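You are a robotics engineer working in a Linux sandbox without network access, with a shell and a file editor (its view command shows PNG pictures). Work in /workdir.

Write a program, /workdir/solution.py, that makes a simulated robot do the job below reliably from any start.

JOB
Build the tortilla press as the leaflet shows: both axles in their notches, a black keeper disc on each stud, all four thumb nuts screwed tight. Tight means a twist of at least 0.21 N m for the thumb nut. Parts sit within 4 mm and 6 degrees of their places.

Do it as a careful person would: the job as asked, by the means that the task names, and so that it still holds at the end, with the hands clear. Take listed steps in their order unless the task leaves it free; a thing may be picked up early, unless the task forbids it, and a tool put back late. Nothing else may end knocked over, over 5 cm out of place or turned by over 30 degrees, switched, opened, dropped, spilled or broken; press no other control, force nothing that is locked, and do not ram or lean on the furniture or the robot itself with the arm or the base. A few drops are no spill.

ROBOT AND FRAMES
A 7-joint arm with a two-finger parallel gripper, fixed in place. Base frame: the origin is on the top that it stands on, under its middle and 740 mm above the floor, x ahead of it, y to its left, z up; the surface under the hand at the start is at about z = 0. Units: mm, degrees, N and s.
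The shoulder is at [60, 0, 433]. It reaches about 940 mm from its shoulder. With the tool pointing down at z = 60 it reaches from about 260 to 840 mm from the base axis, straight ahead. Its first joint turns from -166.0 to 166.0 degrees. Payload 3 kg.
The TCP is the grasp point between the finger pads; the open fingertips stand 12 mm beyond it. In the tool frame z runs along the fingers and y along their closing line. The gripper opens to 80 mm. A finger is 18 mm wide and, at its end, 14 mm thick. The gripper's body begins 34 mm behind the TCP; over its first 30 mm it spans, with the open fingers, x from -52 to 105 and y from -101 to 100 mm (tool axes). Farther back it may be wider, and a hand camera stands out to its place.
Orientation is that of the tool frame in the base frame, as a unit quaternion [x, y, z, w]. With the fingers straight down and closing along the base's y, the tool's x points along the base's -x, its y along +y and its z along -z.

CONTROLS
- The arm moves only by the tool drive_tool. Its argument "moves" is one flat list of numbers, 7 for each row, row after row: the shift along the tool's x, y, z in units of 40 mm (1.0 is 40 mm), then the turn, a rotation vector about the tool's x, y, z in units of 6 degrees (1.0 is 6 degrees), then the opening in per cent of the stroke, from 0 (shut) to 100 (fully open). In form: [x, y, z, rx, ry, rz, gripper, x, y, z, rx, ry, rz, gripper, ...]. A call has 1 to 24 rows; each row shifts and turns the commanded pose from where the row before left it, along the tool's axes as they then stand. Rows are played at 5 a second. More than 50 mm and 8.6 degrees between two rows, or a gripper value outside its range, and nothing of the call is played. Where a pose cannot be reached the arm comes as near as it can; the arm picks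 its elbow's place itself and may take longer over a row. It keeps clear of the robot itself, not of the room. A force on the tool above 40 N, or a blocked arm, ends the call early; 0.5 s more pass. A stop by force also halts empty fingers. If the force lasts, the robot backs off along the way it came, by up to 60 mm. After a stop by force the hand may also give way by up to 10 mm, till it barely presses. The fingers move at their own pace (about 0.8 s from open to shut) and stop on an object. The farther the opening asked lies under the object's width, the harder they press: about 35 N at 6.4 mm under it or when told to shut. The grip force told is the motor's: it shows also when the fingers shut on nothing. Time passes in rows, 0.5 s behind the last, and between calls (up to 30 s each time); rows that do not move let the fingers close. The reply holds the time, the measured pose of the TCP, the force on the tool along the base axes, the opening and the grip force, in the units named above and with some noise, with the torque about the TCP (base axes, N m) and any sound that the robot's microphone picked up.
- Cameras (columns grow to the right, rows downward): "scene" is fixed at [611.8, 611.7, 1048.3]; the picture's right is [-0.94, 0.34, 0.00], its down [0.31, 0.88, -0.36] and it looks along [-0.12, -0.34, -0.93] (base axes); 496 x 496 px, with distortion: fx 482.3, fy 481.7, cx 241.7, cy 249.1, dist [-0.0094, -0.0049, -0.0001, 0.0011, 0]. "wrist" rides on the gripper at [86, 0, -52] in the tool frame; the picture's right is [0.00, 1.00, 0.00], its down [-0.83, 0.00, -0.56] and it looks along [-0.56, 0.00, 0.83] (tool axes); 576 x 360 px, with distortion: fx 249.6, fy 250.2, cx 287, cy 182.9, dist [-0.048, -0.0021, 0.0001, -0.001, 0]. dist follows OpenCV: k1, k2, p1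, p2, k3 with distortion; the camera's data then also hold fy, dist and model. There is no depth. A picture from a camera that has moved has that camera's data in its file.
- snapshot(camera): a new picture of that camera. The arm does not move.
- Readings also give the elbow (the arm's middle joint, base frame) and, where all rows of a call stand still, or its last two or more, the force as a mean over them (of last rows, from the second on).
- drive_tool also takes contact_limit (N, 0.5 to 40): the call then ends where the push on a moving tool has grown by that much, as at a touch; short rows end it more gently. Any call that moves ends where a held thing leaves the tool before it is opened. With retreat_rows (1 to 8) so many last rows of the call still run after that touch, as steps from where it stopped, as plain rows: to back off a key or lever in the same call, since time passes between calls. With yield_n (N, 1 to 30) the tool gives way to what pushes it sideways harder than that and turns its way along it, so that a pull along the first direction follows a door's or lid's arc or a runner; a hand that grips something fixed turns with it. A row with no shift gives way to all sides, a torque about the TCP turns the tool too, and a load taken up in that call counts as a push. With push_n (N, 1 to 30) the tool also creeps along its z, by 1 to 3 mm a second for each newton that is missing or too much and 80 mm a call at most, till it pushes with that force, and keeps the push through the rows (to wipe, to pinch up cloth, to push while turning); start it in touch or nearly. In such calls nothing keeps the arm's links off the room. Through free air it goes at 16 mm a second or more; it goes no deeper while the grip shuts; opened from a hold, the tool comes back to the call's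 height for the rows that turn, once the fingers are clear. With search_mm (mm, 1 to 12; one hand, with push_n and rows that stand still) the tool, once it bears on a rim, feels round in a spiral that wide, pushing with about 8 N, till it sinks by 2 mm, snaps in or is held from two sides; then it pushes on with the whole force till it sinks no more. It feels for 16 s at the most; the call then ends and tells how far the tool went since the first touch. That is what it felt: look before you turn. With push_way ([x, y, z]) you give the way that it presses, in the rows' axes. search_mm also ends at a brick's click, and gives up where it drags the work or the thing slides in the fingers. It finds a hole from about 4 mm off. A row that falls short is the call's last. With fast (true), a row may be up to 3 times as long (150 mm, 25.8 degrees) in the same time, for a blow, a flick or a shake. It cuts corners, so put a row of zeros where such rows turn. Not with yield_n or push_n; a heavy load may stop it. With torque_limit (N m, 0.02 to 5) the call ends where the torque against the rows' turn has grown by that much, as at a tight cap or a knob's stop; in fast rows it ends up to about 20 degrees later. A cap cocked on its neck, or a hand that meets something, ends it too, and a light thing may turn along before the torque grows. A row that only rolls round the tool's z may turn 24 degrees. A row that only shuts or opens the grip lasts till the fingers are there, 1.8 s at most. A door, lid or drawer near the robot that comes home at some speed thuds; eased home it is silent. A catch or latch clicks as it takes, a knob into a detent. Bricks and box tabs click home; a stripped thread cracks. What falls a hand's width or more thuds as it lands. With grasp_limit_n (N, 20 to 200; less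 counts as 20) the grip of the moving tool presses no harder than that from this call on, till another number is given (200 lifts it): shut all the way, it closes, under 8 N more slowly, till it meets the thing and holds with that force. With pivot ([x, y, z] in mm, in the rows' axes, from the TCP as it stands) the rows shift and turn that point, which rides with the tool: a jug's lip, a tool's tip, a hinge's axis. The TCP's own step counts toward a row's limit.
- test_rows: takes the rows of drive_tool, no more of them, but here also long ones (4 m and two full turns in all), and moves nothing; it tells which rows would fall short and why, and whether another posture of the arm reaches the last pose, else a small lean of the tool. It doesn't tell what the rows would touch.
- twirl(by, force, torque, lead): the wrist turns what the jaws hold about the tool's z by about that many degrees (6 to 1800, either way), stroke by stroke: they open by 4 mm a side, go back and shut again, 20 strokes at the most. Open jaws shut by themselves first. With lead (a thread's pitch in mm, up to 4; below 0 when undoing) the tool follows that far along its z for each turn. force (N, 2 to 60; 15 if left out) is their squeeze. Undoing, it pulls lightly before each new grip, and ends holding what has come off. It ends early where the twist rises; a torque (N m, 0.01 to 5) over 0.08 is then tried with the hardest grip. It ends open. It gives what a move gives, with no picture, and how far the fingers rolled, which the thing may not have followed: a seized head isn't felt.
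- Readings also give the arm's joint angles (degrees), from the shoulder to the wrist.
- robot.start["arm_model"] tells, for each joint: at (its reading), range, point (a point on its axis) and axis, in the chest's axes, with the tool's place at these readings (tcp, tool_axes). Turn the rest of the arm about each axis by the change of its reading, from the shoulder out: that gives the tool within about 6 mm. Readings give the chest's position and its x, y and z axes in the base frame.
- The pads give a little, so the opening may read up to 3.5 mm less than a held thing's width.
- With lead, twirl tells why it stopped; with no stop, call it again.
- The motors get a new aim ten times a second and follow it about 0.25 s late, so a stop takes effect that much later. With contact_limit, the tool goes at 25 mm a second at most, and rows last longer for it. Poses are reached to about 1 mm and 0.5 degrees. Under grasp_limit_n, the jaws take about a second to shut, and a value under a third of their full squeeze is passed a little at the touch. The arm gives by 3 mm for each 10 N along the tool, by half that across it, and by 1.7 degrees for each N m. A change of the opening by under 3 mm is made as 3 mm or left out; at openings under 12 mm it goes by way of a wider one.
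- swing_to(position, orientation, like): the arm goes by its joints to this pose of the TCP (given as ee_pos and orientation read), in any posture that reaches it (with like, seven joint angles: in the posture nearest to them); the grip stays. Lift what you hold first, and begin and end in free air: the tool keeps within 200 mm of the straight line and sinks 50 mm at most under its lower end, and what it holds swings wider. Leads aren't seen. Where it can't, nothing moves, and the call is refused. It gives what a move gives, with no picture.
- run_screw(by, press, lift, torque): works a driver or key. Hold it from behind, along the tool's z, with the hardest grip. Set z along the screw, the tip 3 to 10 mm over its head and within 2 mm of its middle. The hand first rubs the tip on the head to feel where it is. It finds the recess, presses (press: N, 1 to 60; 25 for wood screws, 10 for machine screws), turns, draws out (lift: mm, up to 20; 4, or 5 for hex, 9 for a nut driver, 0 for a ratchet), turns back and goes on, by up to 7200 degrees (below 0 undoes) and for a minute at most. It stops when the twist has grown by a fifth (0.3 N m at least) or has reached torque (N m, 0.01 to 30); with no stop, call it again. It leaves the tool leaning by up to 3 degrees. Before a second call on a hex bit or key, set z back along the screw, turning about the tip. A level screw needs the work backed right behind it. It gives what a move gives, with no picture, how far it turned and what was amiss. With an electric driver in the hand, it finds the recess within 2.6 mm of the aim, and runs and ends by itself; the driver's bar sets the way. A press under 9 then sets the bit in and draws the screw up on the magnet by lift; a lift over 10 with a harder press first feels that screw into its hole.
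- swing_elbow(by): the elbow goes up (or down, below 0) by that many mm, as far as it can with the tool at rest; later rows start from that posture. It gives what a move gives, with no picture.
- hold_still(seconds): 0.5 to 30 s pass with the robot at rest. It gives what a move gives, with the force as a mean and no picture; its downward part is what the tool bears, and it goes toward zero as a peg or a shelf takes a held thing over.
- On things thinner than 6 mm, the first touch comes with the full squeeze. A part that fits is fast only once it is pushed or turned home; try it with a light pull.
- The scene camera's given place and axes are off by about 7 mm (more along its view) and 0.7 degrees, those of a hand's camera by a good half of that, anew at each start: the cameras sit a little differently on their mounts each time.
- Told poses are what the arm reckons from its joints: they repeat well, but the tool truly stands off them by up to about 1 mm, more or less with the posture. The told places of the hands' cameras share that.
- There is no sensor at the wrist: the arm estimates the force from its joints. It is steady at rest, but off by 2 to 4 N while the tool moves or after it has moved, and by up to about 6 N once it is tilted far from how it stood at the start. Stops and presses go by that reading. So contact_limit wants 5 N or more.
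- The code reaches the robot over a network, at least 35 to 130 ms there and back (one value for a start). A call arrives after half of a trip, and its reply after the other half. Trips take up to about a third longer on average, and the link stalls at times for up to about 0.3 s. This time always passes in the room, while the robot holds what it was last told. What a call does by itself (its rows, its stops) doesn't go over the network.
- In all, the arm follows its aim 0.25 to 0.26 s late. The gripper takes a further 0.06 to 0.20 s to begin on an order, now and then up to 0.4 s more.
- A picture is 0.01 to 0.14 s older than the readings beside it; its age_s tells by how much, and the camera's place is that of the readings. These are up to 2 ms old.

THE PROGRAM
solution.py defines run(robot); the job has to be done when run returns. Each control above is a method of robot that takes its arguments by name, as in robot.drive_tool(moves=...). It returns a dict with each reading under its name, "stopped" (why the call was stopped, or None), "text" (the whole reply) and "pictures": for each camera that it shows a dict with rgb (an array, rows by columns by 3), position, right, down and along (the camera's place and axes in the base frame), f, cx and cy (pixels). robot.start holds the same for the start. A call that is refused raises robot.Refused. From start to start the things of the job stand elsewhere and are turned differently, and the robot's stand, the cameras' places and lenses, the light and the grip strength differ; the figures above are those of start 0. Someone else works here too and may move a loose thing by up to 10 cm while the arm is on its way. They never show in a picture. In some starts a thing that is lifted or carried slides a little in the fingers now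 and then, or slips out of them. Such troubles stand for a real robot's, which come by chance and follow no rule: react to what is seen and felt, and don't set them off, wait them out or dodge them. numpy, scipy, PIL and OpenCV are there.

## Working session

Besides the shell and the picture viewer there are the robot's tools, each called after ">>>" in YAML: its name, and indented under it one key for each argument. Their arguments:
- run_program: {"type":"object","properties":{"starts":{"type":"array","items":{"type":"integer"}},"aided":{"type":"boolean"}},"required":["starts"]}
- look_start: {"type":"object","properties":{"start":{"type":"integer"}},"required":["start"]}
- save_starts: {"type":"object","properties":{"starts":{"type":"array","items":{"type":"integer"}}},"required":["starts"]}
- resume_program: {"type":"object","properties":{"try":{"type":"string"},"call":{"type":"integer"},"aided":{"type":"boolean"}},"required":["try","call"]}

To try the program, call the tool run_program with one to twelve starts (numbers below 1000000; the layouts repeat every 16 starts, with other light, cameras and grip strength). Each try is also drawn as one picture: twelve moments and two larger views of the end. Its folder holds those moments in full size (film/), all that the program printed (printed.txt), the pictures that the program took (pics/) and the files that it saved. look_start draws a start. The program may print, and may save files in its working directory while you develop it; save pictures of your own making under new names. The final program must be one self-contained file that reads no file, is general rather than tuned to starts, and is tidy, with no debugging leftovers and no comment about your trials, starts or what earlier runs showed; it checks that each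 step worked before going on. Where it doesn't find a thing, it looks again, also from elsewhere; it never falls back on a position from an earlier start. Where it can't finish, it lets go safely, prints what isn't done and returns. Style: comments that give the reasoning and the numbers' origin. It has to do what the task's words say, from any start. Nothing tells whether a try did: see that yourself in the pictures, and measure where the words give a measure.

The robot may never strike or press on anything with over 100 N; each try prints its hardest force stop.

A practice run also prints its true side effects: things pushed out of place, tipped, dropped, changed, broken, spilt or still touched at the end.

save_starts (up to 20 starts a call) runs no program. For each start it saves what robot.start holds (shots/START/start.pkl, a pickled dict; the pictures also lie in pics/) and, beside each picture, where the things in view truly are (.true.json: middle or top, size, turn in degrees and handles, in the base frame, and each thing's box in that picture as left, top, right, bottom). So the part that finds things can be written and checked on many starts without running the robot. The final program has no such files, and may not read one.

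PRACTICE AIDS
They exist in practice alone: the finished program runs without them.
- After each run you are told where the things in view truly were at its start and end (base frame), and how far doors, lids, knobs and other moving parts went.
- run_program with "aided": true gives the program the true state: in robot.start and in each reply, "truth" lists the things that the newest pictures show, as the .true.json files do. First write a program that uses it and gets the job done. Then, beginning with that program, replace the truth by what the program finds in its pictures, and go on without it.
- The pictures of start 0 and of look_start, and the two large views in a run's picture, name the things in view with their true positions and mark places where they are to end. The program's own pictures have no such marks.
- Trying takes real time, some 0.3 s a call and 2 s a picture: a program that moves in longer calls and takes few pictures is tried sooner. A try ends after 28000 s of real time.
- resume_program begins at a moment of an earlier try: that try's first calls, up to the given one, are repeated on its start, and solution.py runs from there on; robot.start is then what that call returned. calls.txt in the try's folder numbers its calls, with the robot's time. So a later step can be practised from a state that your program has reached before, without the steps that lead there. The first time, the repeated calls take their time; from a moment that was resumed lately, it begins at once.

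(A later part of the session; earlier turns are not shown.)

>>> run_program:
  starts: [33,36,37,38,46]

```text
start 33: the program ran to its end; ended at 1369 s after 474 calls; force stops 0; side effects: none; picture: runs/023_start33/film.png
truly, at the start (base frame, mm): press base middle [521.0, 381.0, 59.0], turned 179.0 degrees; hinge yoke middle [840.0, 261.0, 17.0], turned -90.0 degrees; top plate middle [786.0, 412.0, 26.0], turned 99.0 degrees; lever post middle [481.0, 241.0, 32.0], turned -99.0 degrees; lever post middle [295.0, 281.0, 36.0], turned 45.0 degrees; press lever middle [120.0, 378.0, 15.0], turned -90.0 degrees; keeper disc middle [442.0, 527.0, 5.0], turned -130.0 degrees; keeper disc middle [250.0, 346.0, 9.0], turned -180.0 degrees; keeper disc middle [23.0, 449.0, 5.0], turned -150.0 degrees; keeper disc middle [263.0, 414.0, 9.0], turned 57.0 degrees; thumb nut middle [595.0, 524.0, 8.0], turned -53.0 degrees; thumb nut middle [514.0, 543.0, 8.0], turned -78.0 degrees; thumb nut middle [288.0, 552.0, 8.0], turned -77.0 degrees; thumb nut middle [180.0, 381.0, 12.0], turned -180.0 degrees; small parts tray middle [220.0, 376.0, 5.0], turned -180.0 degrees
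truly, at the end (base frame, mm): press base middle [520.0, 379.0, 59.0], turned 179.0 degrees; hinge yoke middle [623.0, 377.0, 49.0], turned 179.0 degrees; top plate middle [537.0, 377.0, 58.0], turned 179.0 degrees; lever post middle [415.0, 344.0, 64.0], turned 179.0 degrees; lever post middle [416.0, 417.0, 64.0], turned -1.0 degrees; press lever middle [511.0, 378.0, 91.0], turned 178.0 degrees; keeper disc middle [415.0, 337.0, 100.0], turned -162.0 degrees; keeper disc middle [416.0, 424.0, 100.0], turned -79.0 degrees; keeper disc middle [625.0, 442.0, 66.0], turned -94.0 degrees; keeper disc middle [623.0, 311.0, 66.0], turned 116.0 degrees; thumb nut middle [416.0, 424.0, 112.0], turned -63.0 degrees; thumb nut middle [625.0, 443.0, 78.0], turned 105.0 degrees; thumb nut middle [415.0, 336.0, 112.0], turned -105.0 degrees; thumb nut middle [623.0, 311.0, 78.0], turned -134.0 degrees; tortilla press leaflet middle [559.0, 57.0, 133.0], turned 172.0 degrees; large parts tray middle [838.0, 377.0, 5.0], turned -180.0 degrees
    the nut is not down on its disc yet

start 36: the program ran to its end; ended at 1457 s after 481 calls; force stops 0; side effects: none; picture: runs/023_start36/film.png
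truly, at the start (base frame, mm): press base middle [485.0, 335.0, 59.0], turned -179.0 degrees; hinge yoke middle [790.0, 211.0, 17.0], turned -90.0 degrees; top plate middle [790.0, 371.0, 26.0], turned 180.0 degrees; lever post middle [277.0, 105.0, 32.0], turned -44.0 degrees; lever post middle [246.0, 204.0, 36.0], turned 128.0 degrees; press lever middle [70.0, 328.0, 15.0], turned -90.0 degrees; keeper disc middle [276.0, 326.0, 9.0], turned -150.0 degrees; keeper disc middle [192.0, 304.0, 9.0], turned 127.0 degrees; keeper disc middle [427.0, 180.0, 5.0], turned 82.0 degrees; keeper disc middle [200.0, 368.0, 9.0], turned 180.0 degrees; thumb nut middle [341.0, 270.0, 8.0], turned 2.0 degrees; thumb nut middle [192.0, 473.0, 12.0], turned -160.0 degrees; thumb nut middle [246.0, 512.0, 8.0], turned -85.0 degrees; thumb nut middle [130.0, 331.0, 12.0], turned 180.0 degrees; small parts tray middle [170.0, 326.0, 5.0], turned -180.0 degrees
truly, at the end (base frame, mm): press base middle [483.0, 335.0, 59.0], turned -179.0 degrees; hinge yoke middle [587.0, 337.0, 49.0], turned -179.0 degrees; top plate middle [501.0, 335.0, 58.0], turned -179.0 degrees; lever post middle [380.0, 296.0, 64.0], turned -179.0 degrees; lever post middle [379.0, 370.0, 64.0], turned 1.0 degrees; press lever middle [475.0, 335.0, 91.0], turned -179.0 degrees; keeper disc middle [586.0, 402.0, 66.0], turned -58.0 degrees; keeper disc middle [379.0, 376.0, 100.0], turned -156.0 degrees; keeper disc middle [380.0, 290.0, 100.0], turned -113.0 degrees; keeper disc middle [588.0, 271.0, 66.0], turned -134.0 degrees; thumb nut middle [380.0, 289.0, 112.0], turned -108.0 degrees; thumb nut middle [379.0, 377.0, 112.0], turned -92.0 degrees; thumb nut middle [589.0, 271.0, 78.0], turned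 -118.0 degrees; thumb nut middle [586.0, 403.0, 78.0], turned -171.0 degrees; tortilla press leaflet middle [531.0, 34.0, 133.0], turned 179.0 degrees; large parts tray middle [790.0, 326.0, 5.0], turned -180.0 degrees
    the lever does not sit in its place
    the lever is not where it was

start 37: the program ran to its end; ended at 1501 s after 510 calls; force stops 0; side effects: none; picture: runs/023_start37/film.png
truly, at the start (base frame, mm): press base middle [524.0, 278.0, 59.0], turned 179.0 degrees; hinge yoke middle [837.0, 153.0, 17.0], turned -89.0 degrees; top plate middle [859.0, 318.0, 26.0], turned -128.0 degrees; lever post middle [313.0, 195.0, 36.0], turned 60.0 degrees; lever post middle [220.0, 171.0, 36.0], turned -90.0 degrees; press lever middle [120.0, 278.0, 15.0], turned -90.0 degrees; keeper disc middle [511.0, 119.0, 5.0], turned -71.0 degrees; keeper disc middle [250.0, 246.0, 9.0], turned -180.0 degrees; keeper disc middle [498.0, 433.0, 5.0], turned -50.0 degrees; keeper disc middle [250.0, 318.0, 9.0], turned -180.0 degrees; thumb nut middle [627.0, 425.0, 8.0], turned 179.0 degrees; thumb nut middle [413.0, 443.0, 8.0], turned -38.0 degrees; thumb nut middle [323.0, 270.0, 12.0], turned -166.0 degrees; thumb nut middle [180.0, 281.0, 12.0], turned -180.0 degrees; small parts tray middle [220.0, 276.0, 5.0], turned -180.0 degrees
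truly, at the end (base frame, mm): press base middle [546.0, 280.0, 59.0], turned -179.0 degrees; hinge yoke middle [649.0, 282.0, 49.0], turned 1.0 degrees; top plate middle [562.0, 281.0, 58.0], turned -179.0 degrees; lever post middle [441.0, 315.0, 64.0], turned 1.0 degrees; lever post middle [443.0, 241.0, 64.0], turned -179.0 degrees; press lever middle [538.0, 280.0, 91.0], turned -179.0 degrees; keeper disc middle [443.0, 234.0, 100.0], turned 110.0 degrees; keeper disc middle [651.0, 217.0, 66.0], turned -148.0 degrees; keeper disc middle [440.0, 322.0, 100.0], turned 102.0 degrees; keeper disc middle [648.0, 349.0, 66.0], turned -118.0 degrees; thumb nut middle [443.0, 234.0, 112.0], turned -68.0 degrees; thumb nut middle [441.0, 322.0, 112.0], turned -30.0 degrees; thumb nut middle [648.0, 349.0, 78.0], turned -113.0 degrees; thumb nut middle [651.0, 217.0, 78.0], turned 9.0 degrees; tortilla press leaflet middle [540.0, -46.0, 133.0], turned -177.0 degrees; large parts tray middle [835.0, 268.0, 5.0], turned -179.0 degrees
    the post does not sit in its place
    the nut is not down on its disc yet
    the nut is not where it was

start 38: the program ran to its end; ended at 1615 s after 533 calls; force stops 0; side effects: none; picture: runs/023_start38/film.png
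truly, at the start (base frame, mm): press base middle [480.0, 314.0, 59.0], turned -174.0 degrees; hinge yoke middle [798.0, 207.0, 17.0], turned -88.0 degrees; top plate middle [814.0, 371.0, 26.0], turned -122.0 degrees; lever post middle [226.0, 438.0, 36.0], turned 22.0 degrees; lever post middle [254.0, 271.0, 36.0], turned -8.0 degrees; press lever middle [70.0, 328.0, 15.0], turned -90.0 degrees; keeper disc middle [371.0, 474.0, 5.0], turned -23.0 degrees; keeper disc middle [200.0, 296.0, 9.0], turned 180.0 degrees; keeper disc middle [146.0, 418.0, 9.0], turned -176.0 degrees; keeper disc middle [200.0, 368.0, 9.0], turned 180.0 degrees; thumb nut middle [194.0, 217.0, 12.0], turned 129.0 degrees; thumb nut middle [433.0, 490.0, 8.0], turned 80.0 degrees; thumb nut middle [234.0, 515.0, 8.0], turned 6.0 degrees; thumb nut middle [130.0, 331.0, 12.0], turned 180.0 degrees; tortilla press leaflet middle [495.0, 5.0, 133.0], turned -174.0 degrees; large parts tray middle [794.0, 322.0, 5.0], turned -178.0 degrees
truly, at the end (base frame, mm): press base middle [478.0, 312.0, 59.0], turned -174.0 degrees; hinge yoke middle [581.0, 323.0, 49.0], turned 6.0 degrees; top plate middle [495.0, 314.0, 58.0], turned -174.0 degrees; lever post middle [371.0, 338.0, 64.0], turned 6.0 degrees; lever post middle [378.0, 265.0, 64.0], turned -174.0 degrees; press lever middle [471.0, 311.0, 91.0], turned -174.0 degrees; keeper disc middle [379.0, 259.0, 100.0], turned -167.0 degrees; keeper disc middle [370.0, 345.0, 100.0], turned -99.0 degrees; keeper disc middle [574.0, 388.0, 66.0], turned -79.0 degrees; keeper disc middle [588.0, 257.0, 66.0], turned -113.0 degrees; thumb nut middle [379.0, 258.0, 112.0], turned -170.0 degrees; thumb nut middle [575.0, 388.0, 78.0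], turned -104.0 degrees; thumb nut middle [588.0, 257.0, 78.0], turned -53.0 degrees; thumb nut middle [370.0, 345.0, 112.0], turned 168.0 degrees; tortilla press leaflet middle [495.0, 5.0, 133.0], turned -174.0 degrees; large parts tray middle [794.0, 322.0, 5.0], turned -178.0 degrees
    the post slipped out of the fingers
    the nut slipped out of the fingers
    the nut is not where it was

start 46: the program ran to its end; ended at 1470 s after 445 calls; force stops 0; side effects: none; picture: runs/023_start46/film.png
truly, at the start (base frame, mm): press base middle [627.0, -187.0, 59.0], turned -135.0 degrees; hinge yoke middle [717.0, -500.0, 17.0], turned -133.0 degrees; top plate middle [826.0, -382.0, 26.0], turned 137.0 degrees; lever post middle [306.0, -107.0, 36.0], turned 28.0 degrees; lever post middle [270.0, -34.0, 36.0], turned -135.0 degrees; press lever middle [274.0, 112.0, 15.0], turned -135.0 degrees; keeper disc middle [589.0, -5.0, 5.0], turned 168.0 degrees; keeper disc middle [344.0, -2.0, 9.0], turned 135.0 degrees; keeper disc middle [435.0, -147.0, 5.0], turned 89.0 degrees; keeper disc middle [409.0, 22.0, 9.0], turned -177.0 degrees; thumb nut middle [388.0, -202.0, 8.0], turned 19.0 degrees; thumb nut middle [486.0, 40.0, 12.0], turned -54.0 degrees; thumb nut middle [508.0, 150.0, 8.0], turned -120.0 degrees; thumb nut middle [319.0, 72.0, 12.0], turned 135.0 degrees; tortilla press leaflet middle [365.0, -434.0, 133.0], turned 132.0 degrees; small parts tray middle [344.0, 40.0, 5.0], turned 135.0 degrees
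truly, at the end (base frame, mm): press base middle [625.0, -186.0, 59.0], turned -135.0 degrees; hinge yoke middle [699.0, -114.0, 49.0], turned -135.0 degrees; top plate middle [637.0, -174.0, 58.0], turned -135.0 degrees; lever post middle [525.0, -233.0, 64.0], turned 45.0 degrees; lever post middle [578.0, -286.0, 64.0], turned -135.0 degrees; press lever middle [619.0, -192.0, 91.0], turned -135.0 degrees; keeper disc middle [652.0, -67.0, 66.0], turned -163.0 degrees; keeper disc middle [582.0, -290.0, 100.0], turned 90.0 degrees; keeper disc middle [521.0, -228.0, 100.0], turned -61.0 degrees; keeper disc middle [745.0, -160.0, 66.0], turned 139.0 degrees; thumb nut middle [583.0, -291.0, 112.0], turned 13.0 degrees; thumb nut middle [746.0, -160.0, 78.0], turned -153.0 degrees; thumb nut middle [521.0, -229.0, 112.0], turned -157.0 degrees; thumb nut middle [652.0, -66.0, 78.0], turned 144.0 degrees; large parts tray middle [794.0, -414.0, 5.0], turned 137.0 degrees; tortilla press leaflet middle [365.0, -434.0, 133.0], turned 132.0 degrees
```

```bash
cd /workdir/runs; grep -n -B14 -A14 "not down on its disc" 023_start33/debug.txt | cut -c1-200; echo ======; grep -n -B22 -A30 "lever does not sit" 023_start36/debug.txt | cut -c1-220
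```

```text
117-  take [514.5, 542.5, -0.0] 0.4 score 0.79 last 0.83 tilt 0.0
118-  gap 28.5 40.2 [-0.5, 0.1, -0.1, -0.0, -0.2, 0.1]
119-  grip [-0.9, -0.3, 0.0, -0.1, 0.7, -0.0] 0.78 2 28.5
120-  grip [0.4, 0.0, -0.2, 0.1, 0.0, 0.0] 0.76 2 28.5
121-  base [0.2, 1.3, 0.4, -0.0, 0.0, -0.1] 0.55 0.54
122-  grip [-0.3, 0.0, 0.2, 0.1, -0.1, -0.0] 0.79 2 28.5
123-[246]   stop stopped in row 10: the force on the tool changed by as much as was asked; the commanded pose now lie 28.5
124-  lowered [-1.5, -0.5, -11.1, 0.3, -0.2, 0.1] h 11.1 [1.5, 2.0, 1.1]
125-  felt stopped in row 1: it sank and bears again, or is held from t [-2.3, -1.0, -8.0, 0.0, 0.5, 0.1]
126-[250]   base [-0.6, 0.1, -0.5, 0.0, -0.0, 0.3] 0.47 0.48
127-  twirled h 2.1 None 1020.0 7
128-  twirled h -1.9 None 890.0 6
129-  base [0.7, 0.4, 0.6, -0.0, -0.0, 0.3] 0.48 0.48
130-  placed [-0.1, -0.0, 2.8, 1.0, -0.7, -0.0] 0.73
131:    the nut is not down on its disc yet
132-[267]   base [-0.7, -0.2, -0.3, 0.0, -0.0, -0.2] 0.46 0.47
133-  twirled h 1.6 the twist at the wrist rose to the torque asked for 252.0 4
134-  base [0.7, 0.3, 0.3, -0.0, -0.0, 0.4] 0.47 0.47
135-  placed [-0.4, 0.2, 1.7, 0.5, -1.1, 0.0] 0.74
136-[280] thumb nut on short stud 2
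137-[280]   plan nut cost 6.3 open 40 [0.0, 0.0, 18.0, 0.0, 0.0, 0.0] [0.0, 0.0, 0.0] tilt 0
138-  take [180.6, 380.7, 4.0] 0.5 score 0.71 last 0.81 tilt 0.0
139-  gap 29.2 40.2 [0.2, 0.4, 0.5, 0.2, 0.2, -0.1]
140-  grip [-0.6, -0.4, 0.7, -0.2, 0.5, 0.0] 0.76 2 29.2
141-  grip [0.5, 0.0, -0.2, -0.0, -0.1, 0.0] 0.70 2 29.2
142-  base [-0.2, -0.4, 1.1, 0.0, 0.0, -0.2] 0.57 0.57
143-  grip [0.5, -0.0, -0.3, -0.0, 0.4, -0.0] 0.69 2 29.2
144-[298]   stop stopped in row 12: the force on the tool changed by as much as was asked; the commanded pose now lie 29.2
145-  lowered [0.7, 0.5, -7.4, -0.0, 0.5, 0.3] h 7.4 [-0.5, 1.1, -2.0]
146-[301]   base [0.2, 0.7, -0.7, 0.0, 0.0, -0.1] 0.49 0.50
147-  twirled h 1.3 None 1030.0 7
148-  twirled h -2.2 None 900.0 6
149-  base [-0.0, -0.7, -1.1, -0.0, -0.0, -0.5] 0.48 0.48
150-  placed [0.1, -0.2, 2.2, 0.2, 0.1, -0.0] 0.69
151-  base [0.4, -0.3, -0.1, 0.0, 0.0, -0.1] 0.57 0.57
152-  placed [0.1, -0.1, 2.5, 0.4, 0.5, 0.0] 0.81
153:    the nut is not down on its disc yet
154-[322]   base [-0.2, -0.8, 0.4, -0.0, -0.0, -0.1] 0.43 0.45
155-  twirled h 1.1 the twist at the wrist rose to the torque asked for 295.0 6
156-  base [-0.2, 0.5, -0.3, -0.0, -0.0, -0.1] 0.52 0.53
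157-  placed [-0.0, 0.2, 1.6, 0.2, -0.1, -0.0] 0.75
158-[332] thumb nut on tall stud 1
159-[332]   plan nut cost 12.4 open 40 [0.0, 0.0, 18.0, 0.0, 0.0, 75.0] [0.0, 0.0, -0.0] tilt 0
160-  take [595.8, 524.4, 0.0] 0.2 score 0.79 last 0.75 tilt 0.0
161-  gap 28.9 39.9 [0.1, -0.5, 0.1, -0.3, -0.1, 0.0]
162-  grip [-0.4, -0.4, -0.0, -0.1, 0.2, 0.0] 0.72 2 28.9
163-  grip [1.1, 0.0, -0.7, 0.1, 0.6, 0.0] 0.76 2 28.9
164-  base [-0.5, -0.3, -0.6, 0.0, -0.0, -0.2] 0.54 0.54
165-  grip [-0.5, -0.0, 0.3, 0.0, -0.2, -0.0] 0.77 2 28.9
166-[345]   stop stopped in row 6: the force on the tool changed by as much as was asked; the commanded pose now lies 28.9
167-  lowered [-0.5, 0.1, -11.7, -0.1, -0.3, 0.3] h 11.7 [-1.2, -0.2, -0.3]
--
179-  grip [0.8, -0.4, -0.7, -0.1, 1.3, -0.0] 0.76 2 28.5
180-  grip [2.1, -0.1, -1.2, -0.1, 0.9, -0.0] 0.76 2 28.5
181-  base [-0.0, 0.3, 0.4, 0.0, 0.0, -0.3] 0.57 0.57
182-  grip [-2.9, 0.1, 1.6, 0.1, -1.6, -0.1] 0.77 2 28.5
183-  grip [-0.8, 0.0, 0.5, -0.1, -0.5, 0.1] 0.78 2 28.5
184-  grip [0.0, 0.0, 0.0, 0.1, -0.0, 0.0] 0.75 2 28.5
185-[389]   stop stopped in row 11: the force on the tool changed by as much as was asked; the commanded pose now lie 28.5
186-  lowered [-0.5, -0.3, -9.0, -0.1, -0.1, -0.1] h 9.0 [0.8, 0.1, -0.6]
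187-  rocked [-0.4, -0.1, -6.4, -0.0, -0.1, 0.0] [-0.9, -0.7, 6.3]
188-[393]   base [0.2, 0.7, -0.6, 0.1, 0.0, 0.3] 0.60 0.59
189-  twirled h 2.0 None 1040.0 7
190-  twirled h -2.5 None 900.0 6
191-  base [0.4, 0.2, 0.3, -0.0, 0.0, -0.2] 0.68 0.68
192-  placed [-0.0, 0.0, 1.0, 0.4, -0.5, -0.0] 0.67
193:    the nut is not down on its disc yet
194-[408]   base [-0.5, -0.6, -0.4, 0.0, 0.0, 0.1] 0.63 0.63
195-  twirled h 0.2 the twist at the wrist rose to the torque asked for 220.0 4
196-  base [0.2, 0.4, -0.0, 0.0, -0.0, 0.1] 0.66 0.65
197-  placed [-0.1, 0.1, 0.1, -0.1, -0.1, -0.0] 0.87
198-[420] [420] [420] [420] [420] [420] [420] [420] [420] [420] [420]   base [0.1, -0.4, 0.2, -0.0, 0.0, -0.2] 0.46 0.40
199-  tighten 28.5 35.6 0.09 turned 9 stopped in row 4: the torque grew by the amount asked; the commanded pose is now the measured one
200-[434] [434]   base [0.4, 1.9, -0.0, -0.0, 0.0, 1.0] 0.45 0.52
201-  tighten 29.2 36.0 0.12 turned 44 None
202-[449] [449]   base [-0.4, -1.4, 0.1, -0.0, -0.0, -0.7] 0.53 0.57
203-  tighten 28.5 34.9 -0.18 turned 10 stopped in row 4: the torque grew by the amount asked; the commanded pose is now the measured one
204-[459] [459]   base [-0.1, -0.2, -0.2, 0.0, 0.0, -0.0] 0.65 0.65
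205-  tighten 28.5 33.9 0.24 turned 44 None
206-[468]   base [0.1, 0.0, -0.4, 0.0, -0.0, 0.1] 0.66 0.66
207-  base [0.3, -0.3, 0.8, -0.0, -0.0, -0.0] 0.61 0.61
======
55-  grip [-1.2, -0.3, 0.4, 0.5, 0.2, 0.2] 0.77 2 31.9
56-  grip [0.4, -0.1, -0.2, -0.2, -0.4, 0.3] 0.71 2 31.9
57-  base [0.6, -1.1, -1.6, -0.0, -0.1, 0.0] 0.67 0.66
58-  grip [0.0, -0.0, -0.0, -0.0, -0.0, 0.0] 0.65 2 31.9
59-[149]   stop stopped in row 14: the force on the tool changed by as much as was asked; the commanded pose now lie 31.9
60-  lowered [0.2, -0.0, -5.9, -0.0, -0.0, -0.1] h 5.9 [2.3, 0.3, 0.1]
61-  rocked [0.1, -0.5, -5.2, 0.0, 0.1, 0.3] [1.7, -1.8, 0.4]
62-  rocked [0.2, -0.9, -3.8, -0.0, -0.2, 0.4] [1.6, 0.1, -1.1]
63-  rocked [0.4, -0.9, -1.1, -0.0, -0.4, 0.2] [0.6, -1.2, 5.5]
64-[156]   base [-0.0, 0.5, 0.9, 0.0, -0.1, 0.2] 0.64 0.64
65-  placed [0.2, -1.2, -0.9, -0.3, -0.1, 0.7] 0.71
66-[158] press lever
67-[158]   plan lever cost 9.3 open 35 [30.0, 0.0, 16.0, -47.0, 0.0, 174.0] [0.0, 0.0, -0.0] tilt 30
68-  take [69.4, 327.7, 4.0] -89.9 score 0.66 last 0.65 tilt 0.0
69-  gap 25.0 19.8 [-0.4, 0.3, 0.9, -0.2, -0.3, -0.1]
70-  grip [-0.8, -0.2, 1.5, -0.7, 0.0, -0.3] 0.81 2 25.0
71-  grip [-0.9, -0.4, 1.5, 0.1, 1.2, -0.1] 0.84 2 25.0
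72-  base [0.5, 0.1, -0.4, 0.0, 0.0, -0.1] 0.60 0.59
73-  grip [0.3, -0.3, -0.2, 0.3, -0.4, -0.1] 0.84 2 25.0
74-[172]   lowered [-1.3, 0.5, 1.6, -0.1, -0.0, 0.1] h -2.0 [0.7, 0.9, 2.7]
75-[176]   base [-0.5, -0.1, 0.3, -0.0, 0.0, 0.0] 0.63 0.63
76-  placed [-1.2, -0.2, 4.6, 0.7, 2.9, 0.3] 0.80
77:    the lever does not sit in its place
78-[178]   plan lever cost 7.3 open 35 [30.0, 0.0, 14.0, 0.0, 0.0, 180.0] [0.0, 0.0, 0.0] tilt 3
79-    the lever is not where it was
80-[180]   plan lever cost 20.0 open 35 [30.0, 0.0, 14.0, 0.0, 0.0, 180.0] [0.0, 0.0, 0.0] tilt 0
81-  take [479.8, 335.6, 78.9] -178.3 score 0.83 last 0.76 tilt 0.0
82-  gap 25.0 19.7 [-0.2, -0.3, -0.8, 0.1, -0.3, -0.1]
83-  grip [2.2, -0.5, 1.4, 0.1, 0.6, 0.0] 0.65 2 25.0
84-  grip [-0.0, -0.5, -0.0, 0.1, 0.1, -0.0] 0.82 2 25.0
85-  base [0.0, 0.8, 0.4, -0.0, 0.1, 0.1] 0.57 0.59
86-  grip [-0.1, -0.5, 0.1, -0.1, -0.0, -0.0] 0.70 2 25.0
87-[196]   lowered [-0.0, 0.2, 2.1, -0.0, 0.4, 0.0] h -2.1 [0.2, 0.6, 4.6]
88-[200]   base [0.2, -0.1, 0.4, 0.0, -0.0, 0.1] 0.67 0.66
89-  placed [0.4, -0.2, -0.2, 0.2, 0.6, 0.1] 0.83
90-[202] keeper disc on short stud 1
91-[202]   plan disc cost 4.0 open 50 [0.0, 0.0, 13.0, 0.0, 0.0, 0.0] [0.0, 0.0, 0.0] tilt 0
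92-  take [276.3, 325.5, 4.0] -0.4 score 0.81 last 0.78 tilt 0.0
93-  gap 39.4 20.1 [0.7, 0.2, 0.1, -0.1, 0.5, -0.1]
94-  grip [-0.3, -0.4, 0.0, 0.3, -0.5, 0.0] 0.65 2 39.4
95-  grip [-0.1, 0.1, -0.0, -0.1, 0.1, 0.0] 0.72 2 39.4
96-  base [0.4, -0.3, -0.3, -0.0, -0.0, -0.0] 0.66 0.65
97-  grip [0.2, -0.1, -0.2, -0.2, 0.2, 0.0] 0.68 2 39.4
98-[216]   stop stopped in row 24: the force on the tool changed by as much as was asked; the commanded pose now lie 39.4
99-  lowered [0.1, -0.8, -0.6, -0.2, 0.2, -0.4] h 0.6 [0.7, 0.1, 1.5]
100-[219]   base [0.2, 0.1, 0.1, -0.0, -0.0, -0.0] 0.60 0.61
101-  placed [-0.3, 0.1, 0.4, 0.2, 0.9, 0.0] 0.57
102-[221] keeper disc on short stud 2
103-[221]   plan disc cost 4.2 open 50 [0.0, 0.0, 13.0, 0.0, 0.0, 45.0] [0.0, 0.0, 0.0] tilt 0
104-  take [201.0, 367.6, 4.1] -0.0 score 0.70 last 0.71 tilt 0.0
105-  gap 38.4 20.7 [0.4, 0.7, 0.3, 0.1, 0.0, -0.2]
106-  grip [0.1, -0.3, 0.1, 0.1, -0.3, 0.0] 0.79 2 38.4
107-  grip [0.3, 0.0, -0.2, -0.3, -0.1, -0.0] 0.63 2 38.4
```

```bash
cd /workdir/runs; grep -n -B40 -A30 "post does not sit" 023_start37/debug.txt | cut -c1-220; echo =====; grep -n -B14 -A24 "not down on its disc" 023_start37/debug.txt | cut -c1-200
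```

```text
22-  gap 28.4 23.0 [0.5, 0.0, 0.7, -0.7, 0.3, -0.0]
23-  grip [-0.3, 0.0, 2.3, -0.9, 0.0, -0.1] 0.77 2 26.0
24-  grip [0.0, 0.1, 0.1, 0.0, -0.1, 0.1] 0.80 2 26.0
25-  base [0.1, -0.2, -0.2, -0.0, -0.0, 0.1] 0.68 0.68
26-  grip [0.1, -0.0, 0.3, 0.2, -0.2, -0.0] 0.71 2 26.0
27-[84]   stop stopped in row 24: the force on the tool changed by as much as was asked; the commanded pose now lie 26.0
28-  lowered [0.5, -0.4, 0.7, -0.3, -0.1, 0.0] h -0.7 [1.6, 0.8, -4.7]
29-[87]   base [0.1, 0.3, -0.6, 0.0, -0.0, -0.1] 0.69 0.69
30-  placed [0.0, 0.4, 0.2, -0.2, -0.8, 0.2] 0.84
31-[89] lever post 1
32-[89]   plan post cost 3.2 open 42 [0.0, 2.0, 57.0, 0.0, 0.0, 90.0] [0.0, 0.0, 0.0] tilt 0
33-  take [313.2, 195.5, 4.1] 60.2 score 0.85 last 0.86 tilt 0.0
34-  gap 32.0 22.4 [0.6, 0.2, -0.1, -0.2, 0.3, 0.2]
35-  grip [0.2, -0.0, -0.2, 0.0, -0.0, -0.0] 0.77 2 32.0
36-  grip [-0.5, 0.1, 0.4, -0.1, 0.2, -0.3] 0.71 2 32.0
37-  base [-0.5, -0.0, -0.9, -0.0, -0.1, 0.1] 0.74 0.74
38-  grip [0.0, 0.0, -0.0, 0.0, 0.1, 0.1] 0.67 2 32.0
39-[106]   stop stopped in row 17: the force on the tool changed by as much as was asked; the commanded pose now lie 32.0
40-  lowered [-0.0, 0.3, -4.5, 0.0, 0.3, 0.1] h 4.5 [2.0, 1.9, 0.2]
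41-  rocked [-0.4, 0.4, -4.4, 0.1, 0.5, 0.1] [0.6, 1.8, 4.9]
42-  rocked [-0.5, -0.2, -0.3, 0.1, 0.2, -0.1] [0.4, 0.1, 6.0]
43-[112]   base [-0.2, -0.1, 0.8, 0.0, -0.1, 0.0] 0.67 0.67
44-  placed [0.6, 0.2, 0.0, 0.3, -0.6, -0.6] 0.68
45-[114] lever post 2
46-[114]   plan post cost 6.6 open 42 [0.0, 2.0, 57.0, -8.0, -8.0, -90.0] [0.0, 0.0, 0.0] tilt 10
47-  take [220.2, 171.5, 4.0] -89.9 score 0.77 last 0.73 tilt 0.0
48-  gap 32.0 22.9 [0.4, -0.4, -0.3, -0.1, 0.2, 0.1]
49-  grip [0.1, -0.3, -0.5, 0.1, -0.1, 0.4] 0.83 2 32.0
50-  grip [0.3, 0.1, -0.1, 0.3, -0.1, 0.5] 0.73 2 32.0
51-  base [0.0, -0.5, -0.7, -0.0, -0.1, -0.0] 0.73 0.73
52-  grip [-0.1, 0.0, 0.1, 0.0, -0.0, -0.0] 0.72 2 32.0
53-[128]   stop stopped in row 17: the force on the tool changed by as much as was asked; the commanded pose now lie 32.0
54-  lowered [-0.9, 0.6, -4.3, -0.1, -0.1, 0.0] h 4.4 [3.0, 0.2, 1.6]
55-  rocked [-0.3, 0.0, -0.7, 0.1, 0.1, 0.5] [2.4, 0.1, 1.1]
56-[133]   base [0.4, 0.1, 0.7, -0.0, -0.0, 0.1] 0.69 0.69
57-  placed [-0.6, 5.2, 3.7, 1.8, 0.4, 0.8] 0.66
58-  base [0.3, 0.3, 0.2, 0.0, 0.0, -0.1] 0.67 0.67
59-  placed [-1.0, 5.0, 3.6, 1.8, 0.3, 0.9] 0.66
60-  base [-0.1, -0.5, -0.4, 0.0, -0.0, -0.0] 0.80 0.80
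61-  placed [-0.8, 5.5, 3.9, 1.8, 0.4, 0.9] 0.66
62:    the post does not sit in its place
63-[139]   plan post cost 8.6 open 42 [0.0, 2.0, 57.0, 0.0, 0.0, -90.0] [0.0, 0.0, 0.0] tilt 2
64-  take [419.6, 241.3, 35.6] -179.2 score 0.48 last 0.62 tilt 0.0
65-  gap 32.0 22.6 [0.0, -0.1, 0.2, -0.2, 0.2, 0.1]
66-  grip [-2.9, -0.0, 3.7, -0.1, 0.3, 0.6] 0.67 2 32.0
67-  grip [-0.1, 0.1, 0.1, -0.1, -0.2, -0.1] 0.78 2 32.0
68-  base [1.2, 0.6, 0.1, 0.0, 0.0, 0.8] 0.24 0.23
69-  refound [-23.4, -3.0, 0.4, 0.0, 0.2, 2.1] 0.70
70-  grip [0.1, -0.0, -0.1, 0.1, 0.1, -0.2] 0.78 2 32.0
71-  base [-0.6, -0.3, -0.8, -0.0, -0.1, -0.0] 0.72 0.73
72-  grip [-0.1, -0.0, 0.1, 0.0, 0.0, 0.0] 0.81 2 32.0
73-[164]   stop stopped in row 16: the force on the tool changed by as much as was asked; the commanded pose now lie 32.0
74-  lowered [0.5, 0.1, -4.9, -0.2, 0.0, 0.1] h 4.9 [1.3, 2.3, 1.8]
75-  rocked [-0.2, -0.4, -0.8, -0.1, 0.1, -0.0] [1.9, 1.3, 2.0]
76-[169]   base [0.3, 0.0, 0.2, -0.0, -0.1, 0.1] 0.72 0.72
77-  placed [-0.9, -0.8, -0.4, -0.3, 0.8, -0.0] 0.74
78-[171] press lever
79-[171]   plan lever cost 10.1 open 35 [-50.0, 0.0, 14.0, 0.0, 0.0, 0.0] [0.0, 0.0, 0.0] tilt 0
80-  take [120.4, 278.0, 4.0] -90.0 score 0.84 last 0.94 tilt 0.0
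81-  gap 24.8 23.0 [0.2, -0.4, -1.1, -0.0, -0.0, 0.2]
82-  grip [-0.6, -0.2, 1.0, 0.2, 0.6, -0.0] 0.79 2 24.8
83-  grip [-0.1, 0.2, -0.0, -0.1, -0.1, -0.3] 0.87 2 24.8
84-  base [0.2, 0.6, 1.2, -0.0, 0.0, 0.1] 0.58 0.59
85-  grip [-0.0, 0.2, -0.2, -0.0, -0.3, -0.2] 0.86 2 24.8
86-  grip [0.0, 0.2, -0.1, -0.0, -0.0, -0.2] 0.83 2 24.8
87-[191]   lowered [0.3, -0.4, 1.6, 0.2, -0.0, 0.1] h -1.6 [0.8, -0.3, 3.2]
88-[195]   base [-0.4, -0.5, -0.0, -0.0, 0.0, -0.2] 0.60 0.60
89-  placed [-0.9, -0.2, 0.7, -0.4, 0.3, 0.4] 0.81
90-[197] keeper disc on short stud 1
91-[197]   plan disc cost 4.1 open 50 [0.0, 0.0, 13.0, 0.0, 0.0, 30.0] [0.0, 0.0, -0.0] tilt 0
92-  untangled [27.0, 12.0, 1.0, 111.0, 0.0, 58.0, -153.0]
=====
140-  take [323.5, 270.4, 4.0] 0.2 score 0.72 last 0.79 tilt 0.0
141-  gap 28.8 22.7 [-0.1, 0.3, 0.7, -0.1, 0.1, -0.0]
142-  grip [-1.2, -0.1, 0.6, -0.1, 0.7, -0.0] 0.69 2 28.8
143-  grip [-1.2, -0.0, 0.9, -0.1, -1.7, 0.0] 0.67 2 28.8
144-  base [-0.3, 0.6, -0.2, -0.0, -0.0, 0.4] 0.56 0.57
145-  grip [-0.2, -0.0, 0.2, -0.0, -0.1, 0.0] 0.68 2 28.8
146-[300]   stop stopped in row 9: the force on the tool changed by as much as was asked; the commanded pose now lies 28.8
147-  lowered [0.0, -0.5, -10.8, -0.2, 0.0, -0.1] h 10.8 [0.1, -0.4, 2.3]
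148-  felt stopped in row 1: it sank and bears again, or is held from t [-1.9, -0.7, -6.4, -0.0, 0.0, -0.1]
149-[304]   base [1.2, 0.2, 0.2, 0.0, 0.0, -0.2] 0.49 0.49
150-  twirled h 2.7 None 1020.0 7
151-  twirled h -1.6 None 900.0 6
152-  base [-0.5, 0.4, -0.1, 0.0, -0.0, 0.2] 0.49 0.49
153-  placed [-0.1, 0.1, 1.6, 0.0, -0.0, 0.0] 0.78
154:    the nut is not down on its disc yet
155-[318]   base [0.8, -0.3, 0.2, -0.0, -0.0, -0.0] 0.50 0.49
156-  twirled h 0.1 the twist at the wrist rose to the torque asked for 251.0 4
157-  base [-0.3, -0.7, -0.8, 0.0, -0.0, -0.2] 0.55 0.55
158-  placed [-0.1, 0.3, 1.6, -0.4, -0.3, 0.0] 0.77
159-[328] thumb nut on short stud 2
160-[328]   plan nut cost 6.3 open 40 [0.0, 0.0, 18.0, -0.0, -0.0, -150.0] [0.0, 0.0, -0.0] tilt 0
161-  take [180.2, 281.4, 4.0] 0.2 score 0.70 last 0.68 tilt 0.0
162-  gap 29.2 22.8 [-0.5, -0.7, 0.0, -0.1, 0.1, 0.2]
163-  grip [-1.3, -0.1, 0.6, -0.1, 0.4, -0.0] 0.76 2 29.2
164-  grip [-0.6, 0.0, 0.4, -0.4, -0.9, 0.0] 0.77 2 29.2
165-  base [-0.0, 0.0, 1.4, -0.0, 0.0, 0.1] 0.47 0.47
166-  grip [-0.9, -0.0, 0.7, 0.0, -0.4, 0.0] 0.76 2 29.2
167-  grip [0.1, 0.0, -0.1, 0.0, 0.0, 0.0] 0.74 2 29.2
168-[345]   stop stopped in row 10: the force on the tool changed by as much as was asked; the commanded pose now lie 29.2
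169-  lowered [0.5, -0.4, -10.5, 0.3, 0.3, 0.0] h 10.5 [0.7, 1.2, 0.9]
170-  rocked [-1.3, -0.5, -5.9, 0.5, 0.1, 0.5] [2.8, 3.1, 2.8]
171-[349]   base [0.2, 0.8, 0.3, -0.0, -0.0, -0.4] 0.49 0.50
172-  twirled h 1.4 None 1030.0 7
173-  twirled h -1.2 None 900.0 6
174-  twirled h -2.4 the twist at the wrist rose to the torque asked for 234.0 4
175-  base [-0.2, -0.1, -0.4, 0.0, 0.0, -0.0] 0.55 0.54
176-  placed [-0.0, -0.0, 0.4, 0.2, 0.2, 0.0] 0.88
177-[361] thumb nut on tall stud 1
178-[361]   plan nut cost 6.3 open 40 [0.0, 0.0, 18.0, 0.0, 0.0, 60.0] [0.0, 0.0, 0.0] tilt 0
179-  take [413.1, 443.2, -0.0] 0.3 score 0.81 last 0.77 tilt 0.0
180-  gap 29.2 22.6 [-0.5, -0.5, 0.1, -0.0, -0.0, 0.1]
181-  grip [-1.9, -0.1, 1.1, -0.3, -0.3, -0.0] 0.76 2 29.2
182-  grip [0.7, 0.1, -0.5, 0.4, 0.5, 0.0] 0.77 2 29.2
183-  base [-1.0, -0.5, -0.8, 0.0, -0.0, 0.3] 0.58 0.58
184-  grip [-0.4, 0.0, 0.3, 0.0, -0.2, -0.0] 0.72 2 29.2
185-[377]   stop stopped in row 11: the force on the tool changed by as much as was asked; the commanded pose now lie 28.8
186-  lowered [-1.1, 0.6, -6.6, 0.2, -0.2, 0.0] h 6.6 [1.4, 0.4, 1.7]
187-[380]   base [0.5, 0.7, -0.0, 0.1, 0.0, -0.0] 0.66 0.66
188-  twirled h 2.2 None 1040.0 7
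189-  twirled h -1.7 None 900.0 6
190-  base [-0.1, 0.0, 0.0, -0.0, 0.0, -0.0] 0.70 0.70
191-  placed [-0.0, -0.1, 0.0, 0.1, -0.8, -0.0] 0.76
192:    the nut is not down on its disc yet
193-[396]   base [0.1, -0.2, -0.0, 0.0, 0.0, 0.1] 0.66 0.66
194-  twirled h 0.2 the twist at the wrist rose to the torque asked for 345.0 6
195-  base [1.1, -0.1, -0.1, 0.0, 0.0, 0.1] 0.69 0.69
196-  placed [0.0, 0.0, -0.3, 0.2, -0.0, 0.0] 0.87
197-[409] thumb nut on tall stud 2
198-[409]   plan nut cost 14.8 open 40 [0.0, 0.0, 19.0, -7.0, 9.0, 75.0] [0.0, 0.0, -0.0] tilt 10
199-  take [627.8, 425.8, -0.0] 0.4 score 0.44 last 0.03 tilt 0.0
200-    the nut is not where it was
201-[414]   searched [627.0, 426.0, -0.0] 0 {}
202-  plan nut cost 6.2 open 40 [0.0, 0.0, 18.0, 0.0, 0.0, -60.0] [0.0, 0.0, -0.0] tilt 0
203-  take [585.4, 453.8, -0.0] 0.4 score 0.77 last 0.80 tilt 0.0
204-  gap 29.2 22.8 [0.1, 0.3, 0.2, -0.4, -0.3, -0.2]
205-  grip [-0.6, 0.0, -0.0, 0.6, 1.0, -0.0] 0.75 2 29.2
206-  grip [-1.5, -0.0, 1.1, -0.3, -1.7, 0.0] 0.75 2 29.2
207-  base [0.0, -0.1, 1.0, -0.0, -0.0, -0.1] 0.58 0.58
208-  grip [-0.1, 0.0, 0.0, -0.6, 0.6, -0.0] 0.72 2 29.2
209-[436]   stop stopped in row 12: the force on the tool changed by as much as was asked; the commanded pose now lie 29.2
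210-  lowered [-1.0, -0.4, -9.1, -0.5, 0.6, 0.2] h 9.1 [2.3, 1.0, 0.3]
211-  rocked [-1.5, -0.2, -5.8, -0.5, 0.5, -0.1] [1.7, 3.8, 3.0]
212-[440]   base [0.1, 0.1, -0.6, 0.0, 0.0, 0.1] 0.69 0.69
213-  twirled h 1.0 None 1050.0 7
214-  twirled h -0.7 None 900.0 6
215-  twirled h -0.8 the twist at the wrist rose to the torque asked for 224.0 4
216-  base [0.3, 0.5, 0.3, 0.0, 0.0, 0.0] 0.64 0.64
```

```bash
cd /workdir/runs; for d in 023_* 021_*; do echo $d $(stat -c %y $d/debug.txt | cut -c12-19) $(ls -tr $d/pics | head -1) $(stat -c %y $d/pics/$(ls -tr $d/pics | head -1) | cut -c12-19) $(stat -c %w $d | cut -c12-19); done; ls 023_start33; grep -n -B12 -A22 "post slipped" 023_start38/debug.txt | cut -c1-220;  grep -n -B6 -A16 "nut slipped" 023_start38/debug.txt | cut -c1-220; sed -n 1,40p 023_start46/debug.txt | cut -c1-200
```

```text
023_start33 16:36:23 520_wrist.png 00:00:00 15:52:37
023_start36 16:36:48 532_wrist.png 00:00:00 15:52:11
023_start37 16:39:55 561_wrist.png 00:00:00 15:52:11
023_start38 16:42:37 583_wrist.png 00:00:00 15:52:10
023_start46 16:40:12 491_wrist.png 00:00:00 15:52:11
021_start33 14:32:49 528_wrist.png 00:00:00 14:06:15
021_start34 14:49:25 530_wrist.png 00:00:00 14:05:23
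021_start36 14:17:04 233_wrist.png 00:00:00 14:06:13
021_start37 14:47:29 999_wrist.png 00:00:00 14:05:44
021_start38 14:35:05 414_wrist.png 00:00:00 14:05:24
021_start39 14:54:40 523_wrist.png 00:00:00 14:05:25
021_start42 14:46:21 468_wrist.png 00:00:00 14:06:16
021_start43 14:50:00 523_wrist.png 00:00:00 14:05:48
021_start44 15:11:32 908_wrist.png 00:00:00 14:06:14
021_start45 14:51:34 591_wrist.png 00:00:00 14:05:46
021_start46 14:15:03 140_wrist.png 00:00:00 14:05:25
021_start47 14:47:22 508_wrist.png 00:00:00 14:05:49
calls.txt
debug.txt
film
film.png
log.pkl
pics
printed.txt
solution.py
states.pkl
24-  grip [0.0, 0.2, 0.0, 0.0, -0.1, 0.0] 0.70 2 26.0
25-  base [0.1, -0.5, -0.5, -0.0, -0.0, 0.1] 0.70 0.70
26-  grip [0.1, -0.2, 0.5, 0.3, -0.3, 0.0] 0.71 2 26.0
27-[83]   stop stopped in row 22: the force on the tool changed by as much as was asked; the commanded pose now lie 26.0
28-  lowered [0.4, -0.2, -0.3, 0.5, -0.4, 0.0] h 0.3 [-1.2, 1.2, -3.9]
29-[86]   base [0.5, -0.0, -0.0, -0.0, -0.0, -0.0] 0.69 0.68
30-  placed [-0.2, 0.7, 0.3, -0.5, -0.8, 0.0] 0.75
31-[88] lever post 1
32-[88]   plan post cost 3.2 open 42 [0.0, 2.0, 57.0, 0.0, 0.0, 90.0] [0.0, 0.0, 0.0] tilt 0
33-  take [254.6, 270.8, 3.9] -8.2 score 0.76 last 0.75 tilt 0.0
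34-  gap 31.9 26.0 [0.0, -0.3, -0.7, -0.3, -0.1, 0.1]
35-  stop stopped in row 6: the held thing left the tool; the commanded pose is now the measured one 0.0
36:    the post slipped out of the fingers
37-[96]   untangled [53.0, -36.0, 1.0, 161.0, 1.0, 56.0, -0.0]
38-  hunt post [255.0, 271.0, 51.0] [([253.0, 271.0, 35.0], [0.0, -0.0, 1.0], 0.83, 530), ([253.0, 271.0, 35.0], [0.0, -0.0, 1.0], 0.83, 530), ([253.0, 271.0, 35.0], [0.0, -0.0, 1.0], 0.83, 530)]
39-  plan post cost 3.2 open 42 [0.0, 2.0, 57.0, 0.0, 0.0, 90.0] [0.0, 0.0, 0.0] tilt 0
40-  take [226.2, 437.7, 3.9] 21.8 score 0.77 last 0.82 tilt 0.0
41-  gap 31.9 26.2 [-0.2, 0.2, 0.5, -0.1, 0.1, -0.2]
42-  grip [-0.1, 0.1, 0.3, 0.4, -0.7, -0.1] 0.76 2 31.9
43-  grip [-0.1, 0.0, 0.1, -0.2, 0.2, -0.4] 0.66 5 31.9
44-  base [-0.6, -0.7, -0.9, -0.0, -0.1, 0.0] 0.69 0.68
45-  grip [-0.6, -0.2, 0.2, -0.0, 0.7, 0.6] 0.62 2 31.9
46-[120]   stop stopped in row 17: the force on the tool changed by as much as was asked; the commanded pose now lie 31.9
47-  lowered [-0.0, -0.3, -4.5, -0.2, 0.8, 0.3] h 4.5 [-1.7, -0.6, 0.9]
48-  rocked [-0.1, 0.2, -4.6, 0.2, 0.6, 1.0] [0.5, 1.2, 4.8]
49-  rocked [-0.1, -0.1, -0.6, 0.2, 0.6, 0.8] [-0.8, -0.9, 5.5]
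50-[126]   base [-0.3, 0.2, 0.5, 0.0, -0.1, 0.0] 0.62 0.59
51-  placed [0.3, 0.3, -0.3, 0.2, -0.6, -1.1] 0.75
52-[128] lever post 2
53-[128]   plan post cost 12.3 open 56 [0.0, 0.0, 57.0, 0.0, 0.0, 180.0] [0.0, 0.0, 0.0] tilt 0
54-  take [253.1, 271.6, 4.0] -7.5 score 0.91 last 0.88 tilt 0.0
55-  gap 45.8 25.7 [-0.3, -0.1, -0.8, 0.0, 0.0, 0.3]
56-  grip [-0.5, -0.2, -0.3, 0.1, 0.1, -0.2] 0.89 2 45.8
57-  grip [-0.2, 0.1, 0.4, -0.1, 0.3, -0.0] 0.77 2 45.8
58-  base [0.4, 0.0, -0.4, 0.0, 0.0, 0.1] 0.64 0.64
140-[304] thumb nut on short stud 2
141-[304]   plan nut cost 6.3 open 40 [0.0, 0.0, 18.0, 0.0, 0.0, 45.0] [0.0, 0.0, 0.0] tilt 0
142-  take [130.4, 330.8, 4.0] 0.5 score 0.82 last 0.75 tilt 0.0
143-  gap 28.6 25.8 [0.0, 0.1, 0.7, 0.0, -0.4, -0.0]
144-  grip [-2.5, -0.1, 1.6, -0.5, -0.7, 0.0] 0.77 2 28.6
145-  stop stopped in row 14: the held thing left the tool; the commanded pose is now the measured one 0.0
146:    the nut slipped out of the fingers
147-[314]   hunt nut [333.0, 368.0, 155.0] [([308.0, 365.0, 13.0], [0.23, -0.31, 0.92], 0.79, 199), ([308.0, 365.0, 13.0], [0.28, -0.28, 0.92], 0.79, 196), ([308.0, 365.0, 13.0], [-0.29, 0.26, 0.92], 0.79, 196)]
148-  plan nut cost 14.4 open 40 [0.0, 0.0, 19.0, 13.0, -4.0, 150.0] [-0.0, -0.0, -0.0] tilt 14
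149-  untangled [51.0, -5.0, 3.0, 132.0, 0.0, 52.0, -185.0]
150-  take [311.2, 365.4, 6.5] 52.8 score 0.81 last 0.82 tilt 22.8
151-  gap 29.2 25.7 [-0.3, 0.3, -0.8, -0.0, 0.1, 0.1]
152-  grip [-1.4, -0.1, 0.9, -0.0, -1.1, 0.0] 0.74 2 29.2
153-  stop stopped in row 14: the force on the tool changed by as much as was asked; the commanded pose now lie 29.2
154-  lowered [-1.1, 0.8, 1.0, -0.1, 0.1, 0.1] h -0.9 [-2.1, -1.0, 1.4]
155-  untangled [84.0, -37.0, 2.0, 161.0, 1.0, 56.0, -0.0]
156-  hunt nut [91.0, 366.0, 3.0] [([92.0, 365.0, 11.0], [-0.04, -0.02, 1.0], 0.84, 260), ([92.0, 365.0, 11.0], [-0.02, 0.04, 1.0], 0.84, 260), ([92.0, 365.0, 11.0], [-0.03, 0.03, 1.0], 0.83, 261)]
157-  plan nut cost 6.3 open 40 [0.0, 0.0, 18.0, 0.0, 0.0, 90.0] [0.0, 0.0, 0.0] tilt 0
158-  take [234.3, 514.9, -0.0] 0.3 score 0.80 last 0.78 tilt 0.0
159-  gap 29.1 25.5 [0.3, 0.3, 0.2, -0.2, 0.4, -0.0]
160-  grip [-0.8, -0.1, 0.6, 0.2, 0.3, 0.0] 0.75 2 29.1
161-  grip [-1.5, 0.0, 1.0, -0.4, -0.8, 0.0] 0.76 2 29.1
162-  base [0.4, 0.2, 0.9, -0.1, -0.0, -0.1] 0.51 0.51
  untangled [-8.0, -38.0, -0.0, 162.0, -0.0, 56.0, -107.0]
[31] [31] hinge yoke
[31]   plan yoke cost 7.3 open 63 [0.0, 58.0, 22.0, 0.0, 0.0, 0.0] [0.0, 0.0, 0.0] tilt 0
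  take [716.3, -499.4, 3.6] 47.4 score 0.79 last 0.89 tilt 0.1
  gap 52.9 20.1 [-0.8, -0.1, 0.1, 0.0, 0.1, 0.2]
  grip [-1.4, 0.2, 1.0, -0.0, 0.4, -0.1] 0.73 2 52.9
  grip [1.7, 0.2, -0.8, -0.4, -0.1, -0.7] 0.84 2 52.9
  base [0.1, -0.2, 0.4, -0.0, 0.0, 0.1] 0.89 0.89
  grip [-0.1, -0.0, 0.0, 0.0, -0.0, 0.1] 0.85 2 52.9
[50]   stop stopped in row 12: the force on the tool changed by as much as was asked; the commanded pose now lie 52.9
  lowered [-0.2, -0.1, -0.0, 0.2, 0.3, 0.2] h 0.0 [1.0, 0.2, 2.8]
[54]   base [-0.0, 0.3, -0.1, -0.0, -0.0, -0.0] 0.87 0.87
  placed [-0.2, -0.2, -0.5, 0.1, 0.7, -0.7] 0.86
[56] top plate
[56]   plan plate cost 15.0 open 38 [14.0, 2.0, 46.0, -27.0, 12.0, -90.0] [-0.0, 0.0, -0.0] tilt 27
  take [825.4, -382.3, 3.7] 137.4 score 0.70 last 0.90 tilt 0.1
  stop stopped in row 8: the force on the tool changed by as much as was asked; the commanded pose now lies 37.7
  plan plate cost 6.1 open 40 [8.0, 0.0, 38.0, 0.0, 0.0, -90.0] [10.0, 0.0, 0.0] tilt 10
  take [790.1, -355.8, 3.9] 133.3 score 0.64 last 0.81 tilt 0.1
  gap 28.4 19.7 [-0.8, 0.2, -1.6, -0.1, 0.0, -0.0]
  grip [-0.3, 0.4, 3.0, -0.6, 0.1, -0.1] 0.81 2 25.9
  grip [0.1, -0.1, -0.1, 0.0, -0.1, 0.1] 0.78 2 25.9
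  base [0.6, -0.4, -0.3, 0.0, -0.0, -0.1] 0.80 0.80
  grip [0.0, 0.0, 0.1, 0.1, -0.1, -0.0] 0.76 2 25.9
[80]   stop stopped in row 24: the force on the tool changed by as much as was asked; the commanded pose now lie 25.9
  lowered [-0.4, -0.3, 0.4, -0.4, 0.0, -0.0] h -0.4 [1.2, 1.5, -0.7]
[83]   base [0.2, 0.1, -0.7, 0.0, -0.1, 0.1] 0.78 0.78
  placed [-0.1, -0.2, -0.3, -0.0, -0.5, -0.2] 0.78
[85] lever post 1
[85]   plan post cost 3.9 open 42 [0.0, 2.0, 57.0, 0.0, 0.0, -90.0] [0.0, 0.0, 0.0] tilt 0
  take [305.8, -107.2, 4.0] 28.1 score 0.86 last 0.92 tilt 0.0
  gap 31.9 20.1 [-0.0, 0.2, -0.2, 0.0, 0.3, -0.1]
  grip [-0.1, 0.3, 0.1, -0.0, 0.1, 0.1] 0.75 2 31.9
  grip [0.1, -0.0, -0.0, 0.1, -0.2, 0.1] 0.80 2 31.9
  base [-1.1, -0.3, 0.3, -0.0, -0.0, -0.3] 0.80 0.80
  grip [-0.2, 0.0, 0.1, -0.1, 0.2, -0.1] 0.81 2 31.9
[105]   stop stopped in row 18: the force on the tool changed by as much as was asked; the commanded pose now lie 31.9
  lowered [-0.3, 0.1, -4.3, -0.1, 0.2, -0.3] h 4.3 [0.8, -1.5, 3.0]
  rocked [-0.3, -0.5, -0.3, -0.3, 0.2, -0.3] [0.5, -2.4, 0.8]
[110]   base [0.4, 0.2, 0.4, 0.0, -0.1, 0.0] 0.80 0.80
```

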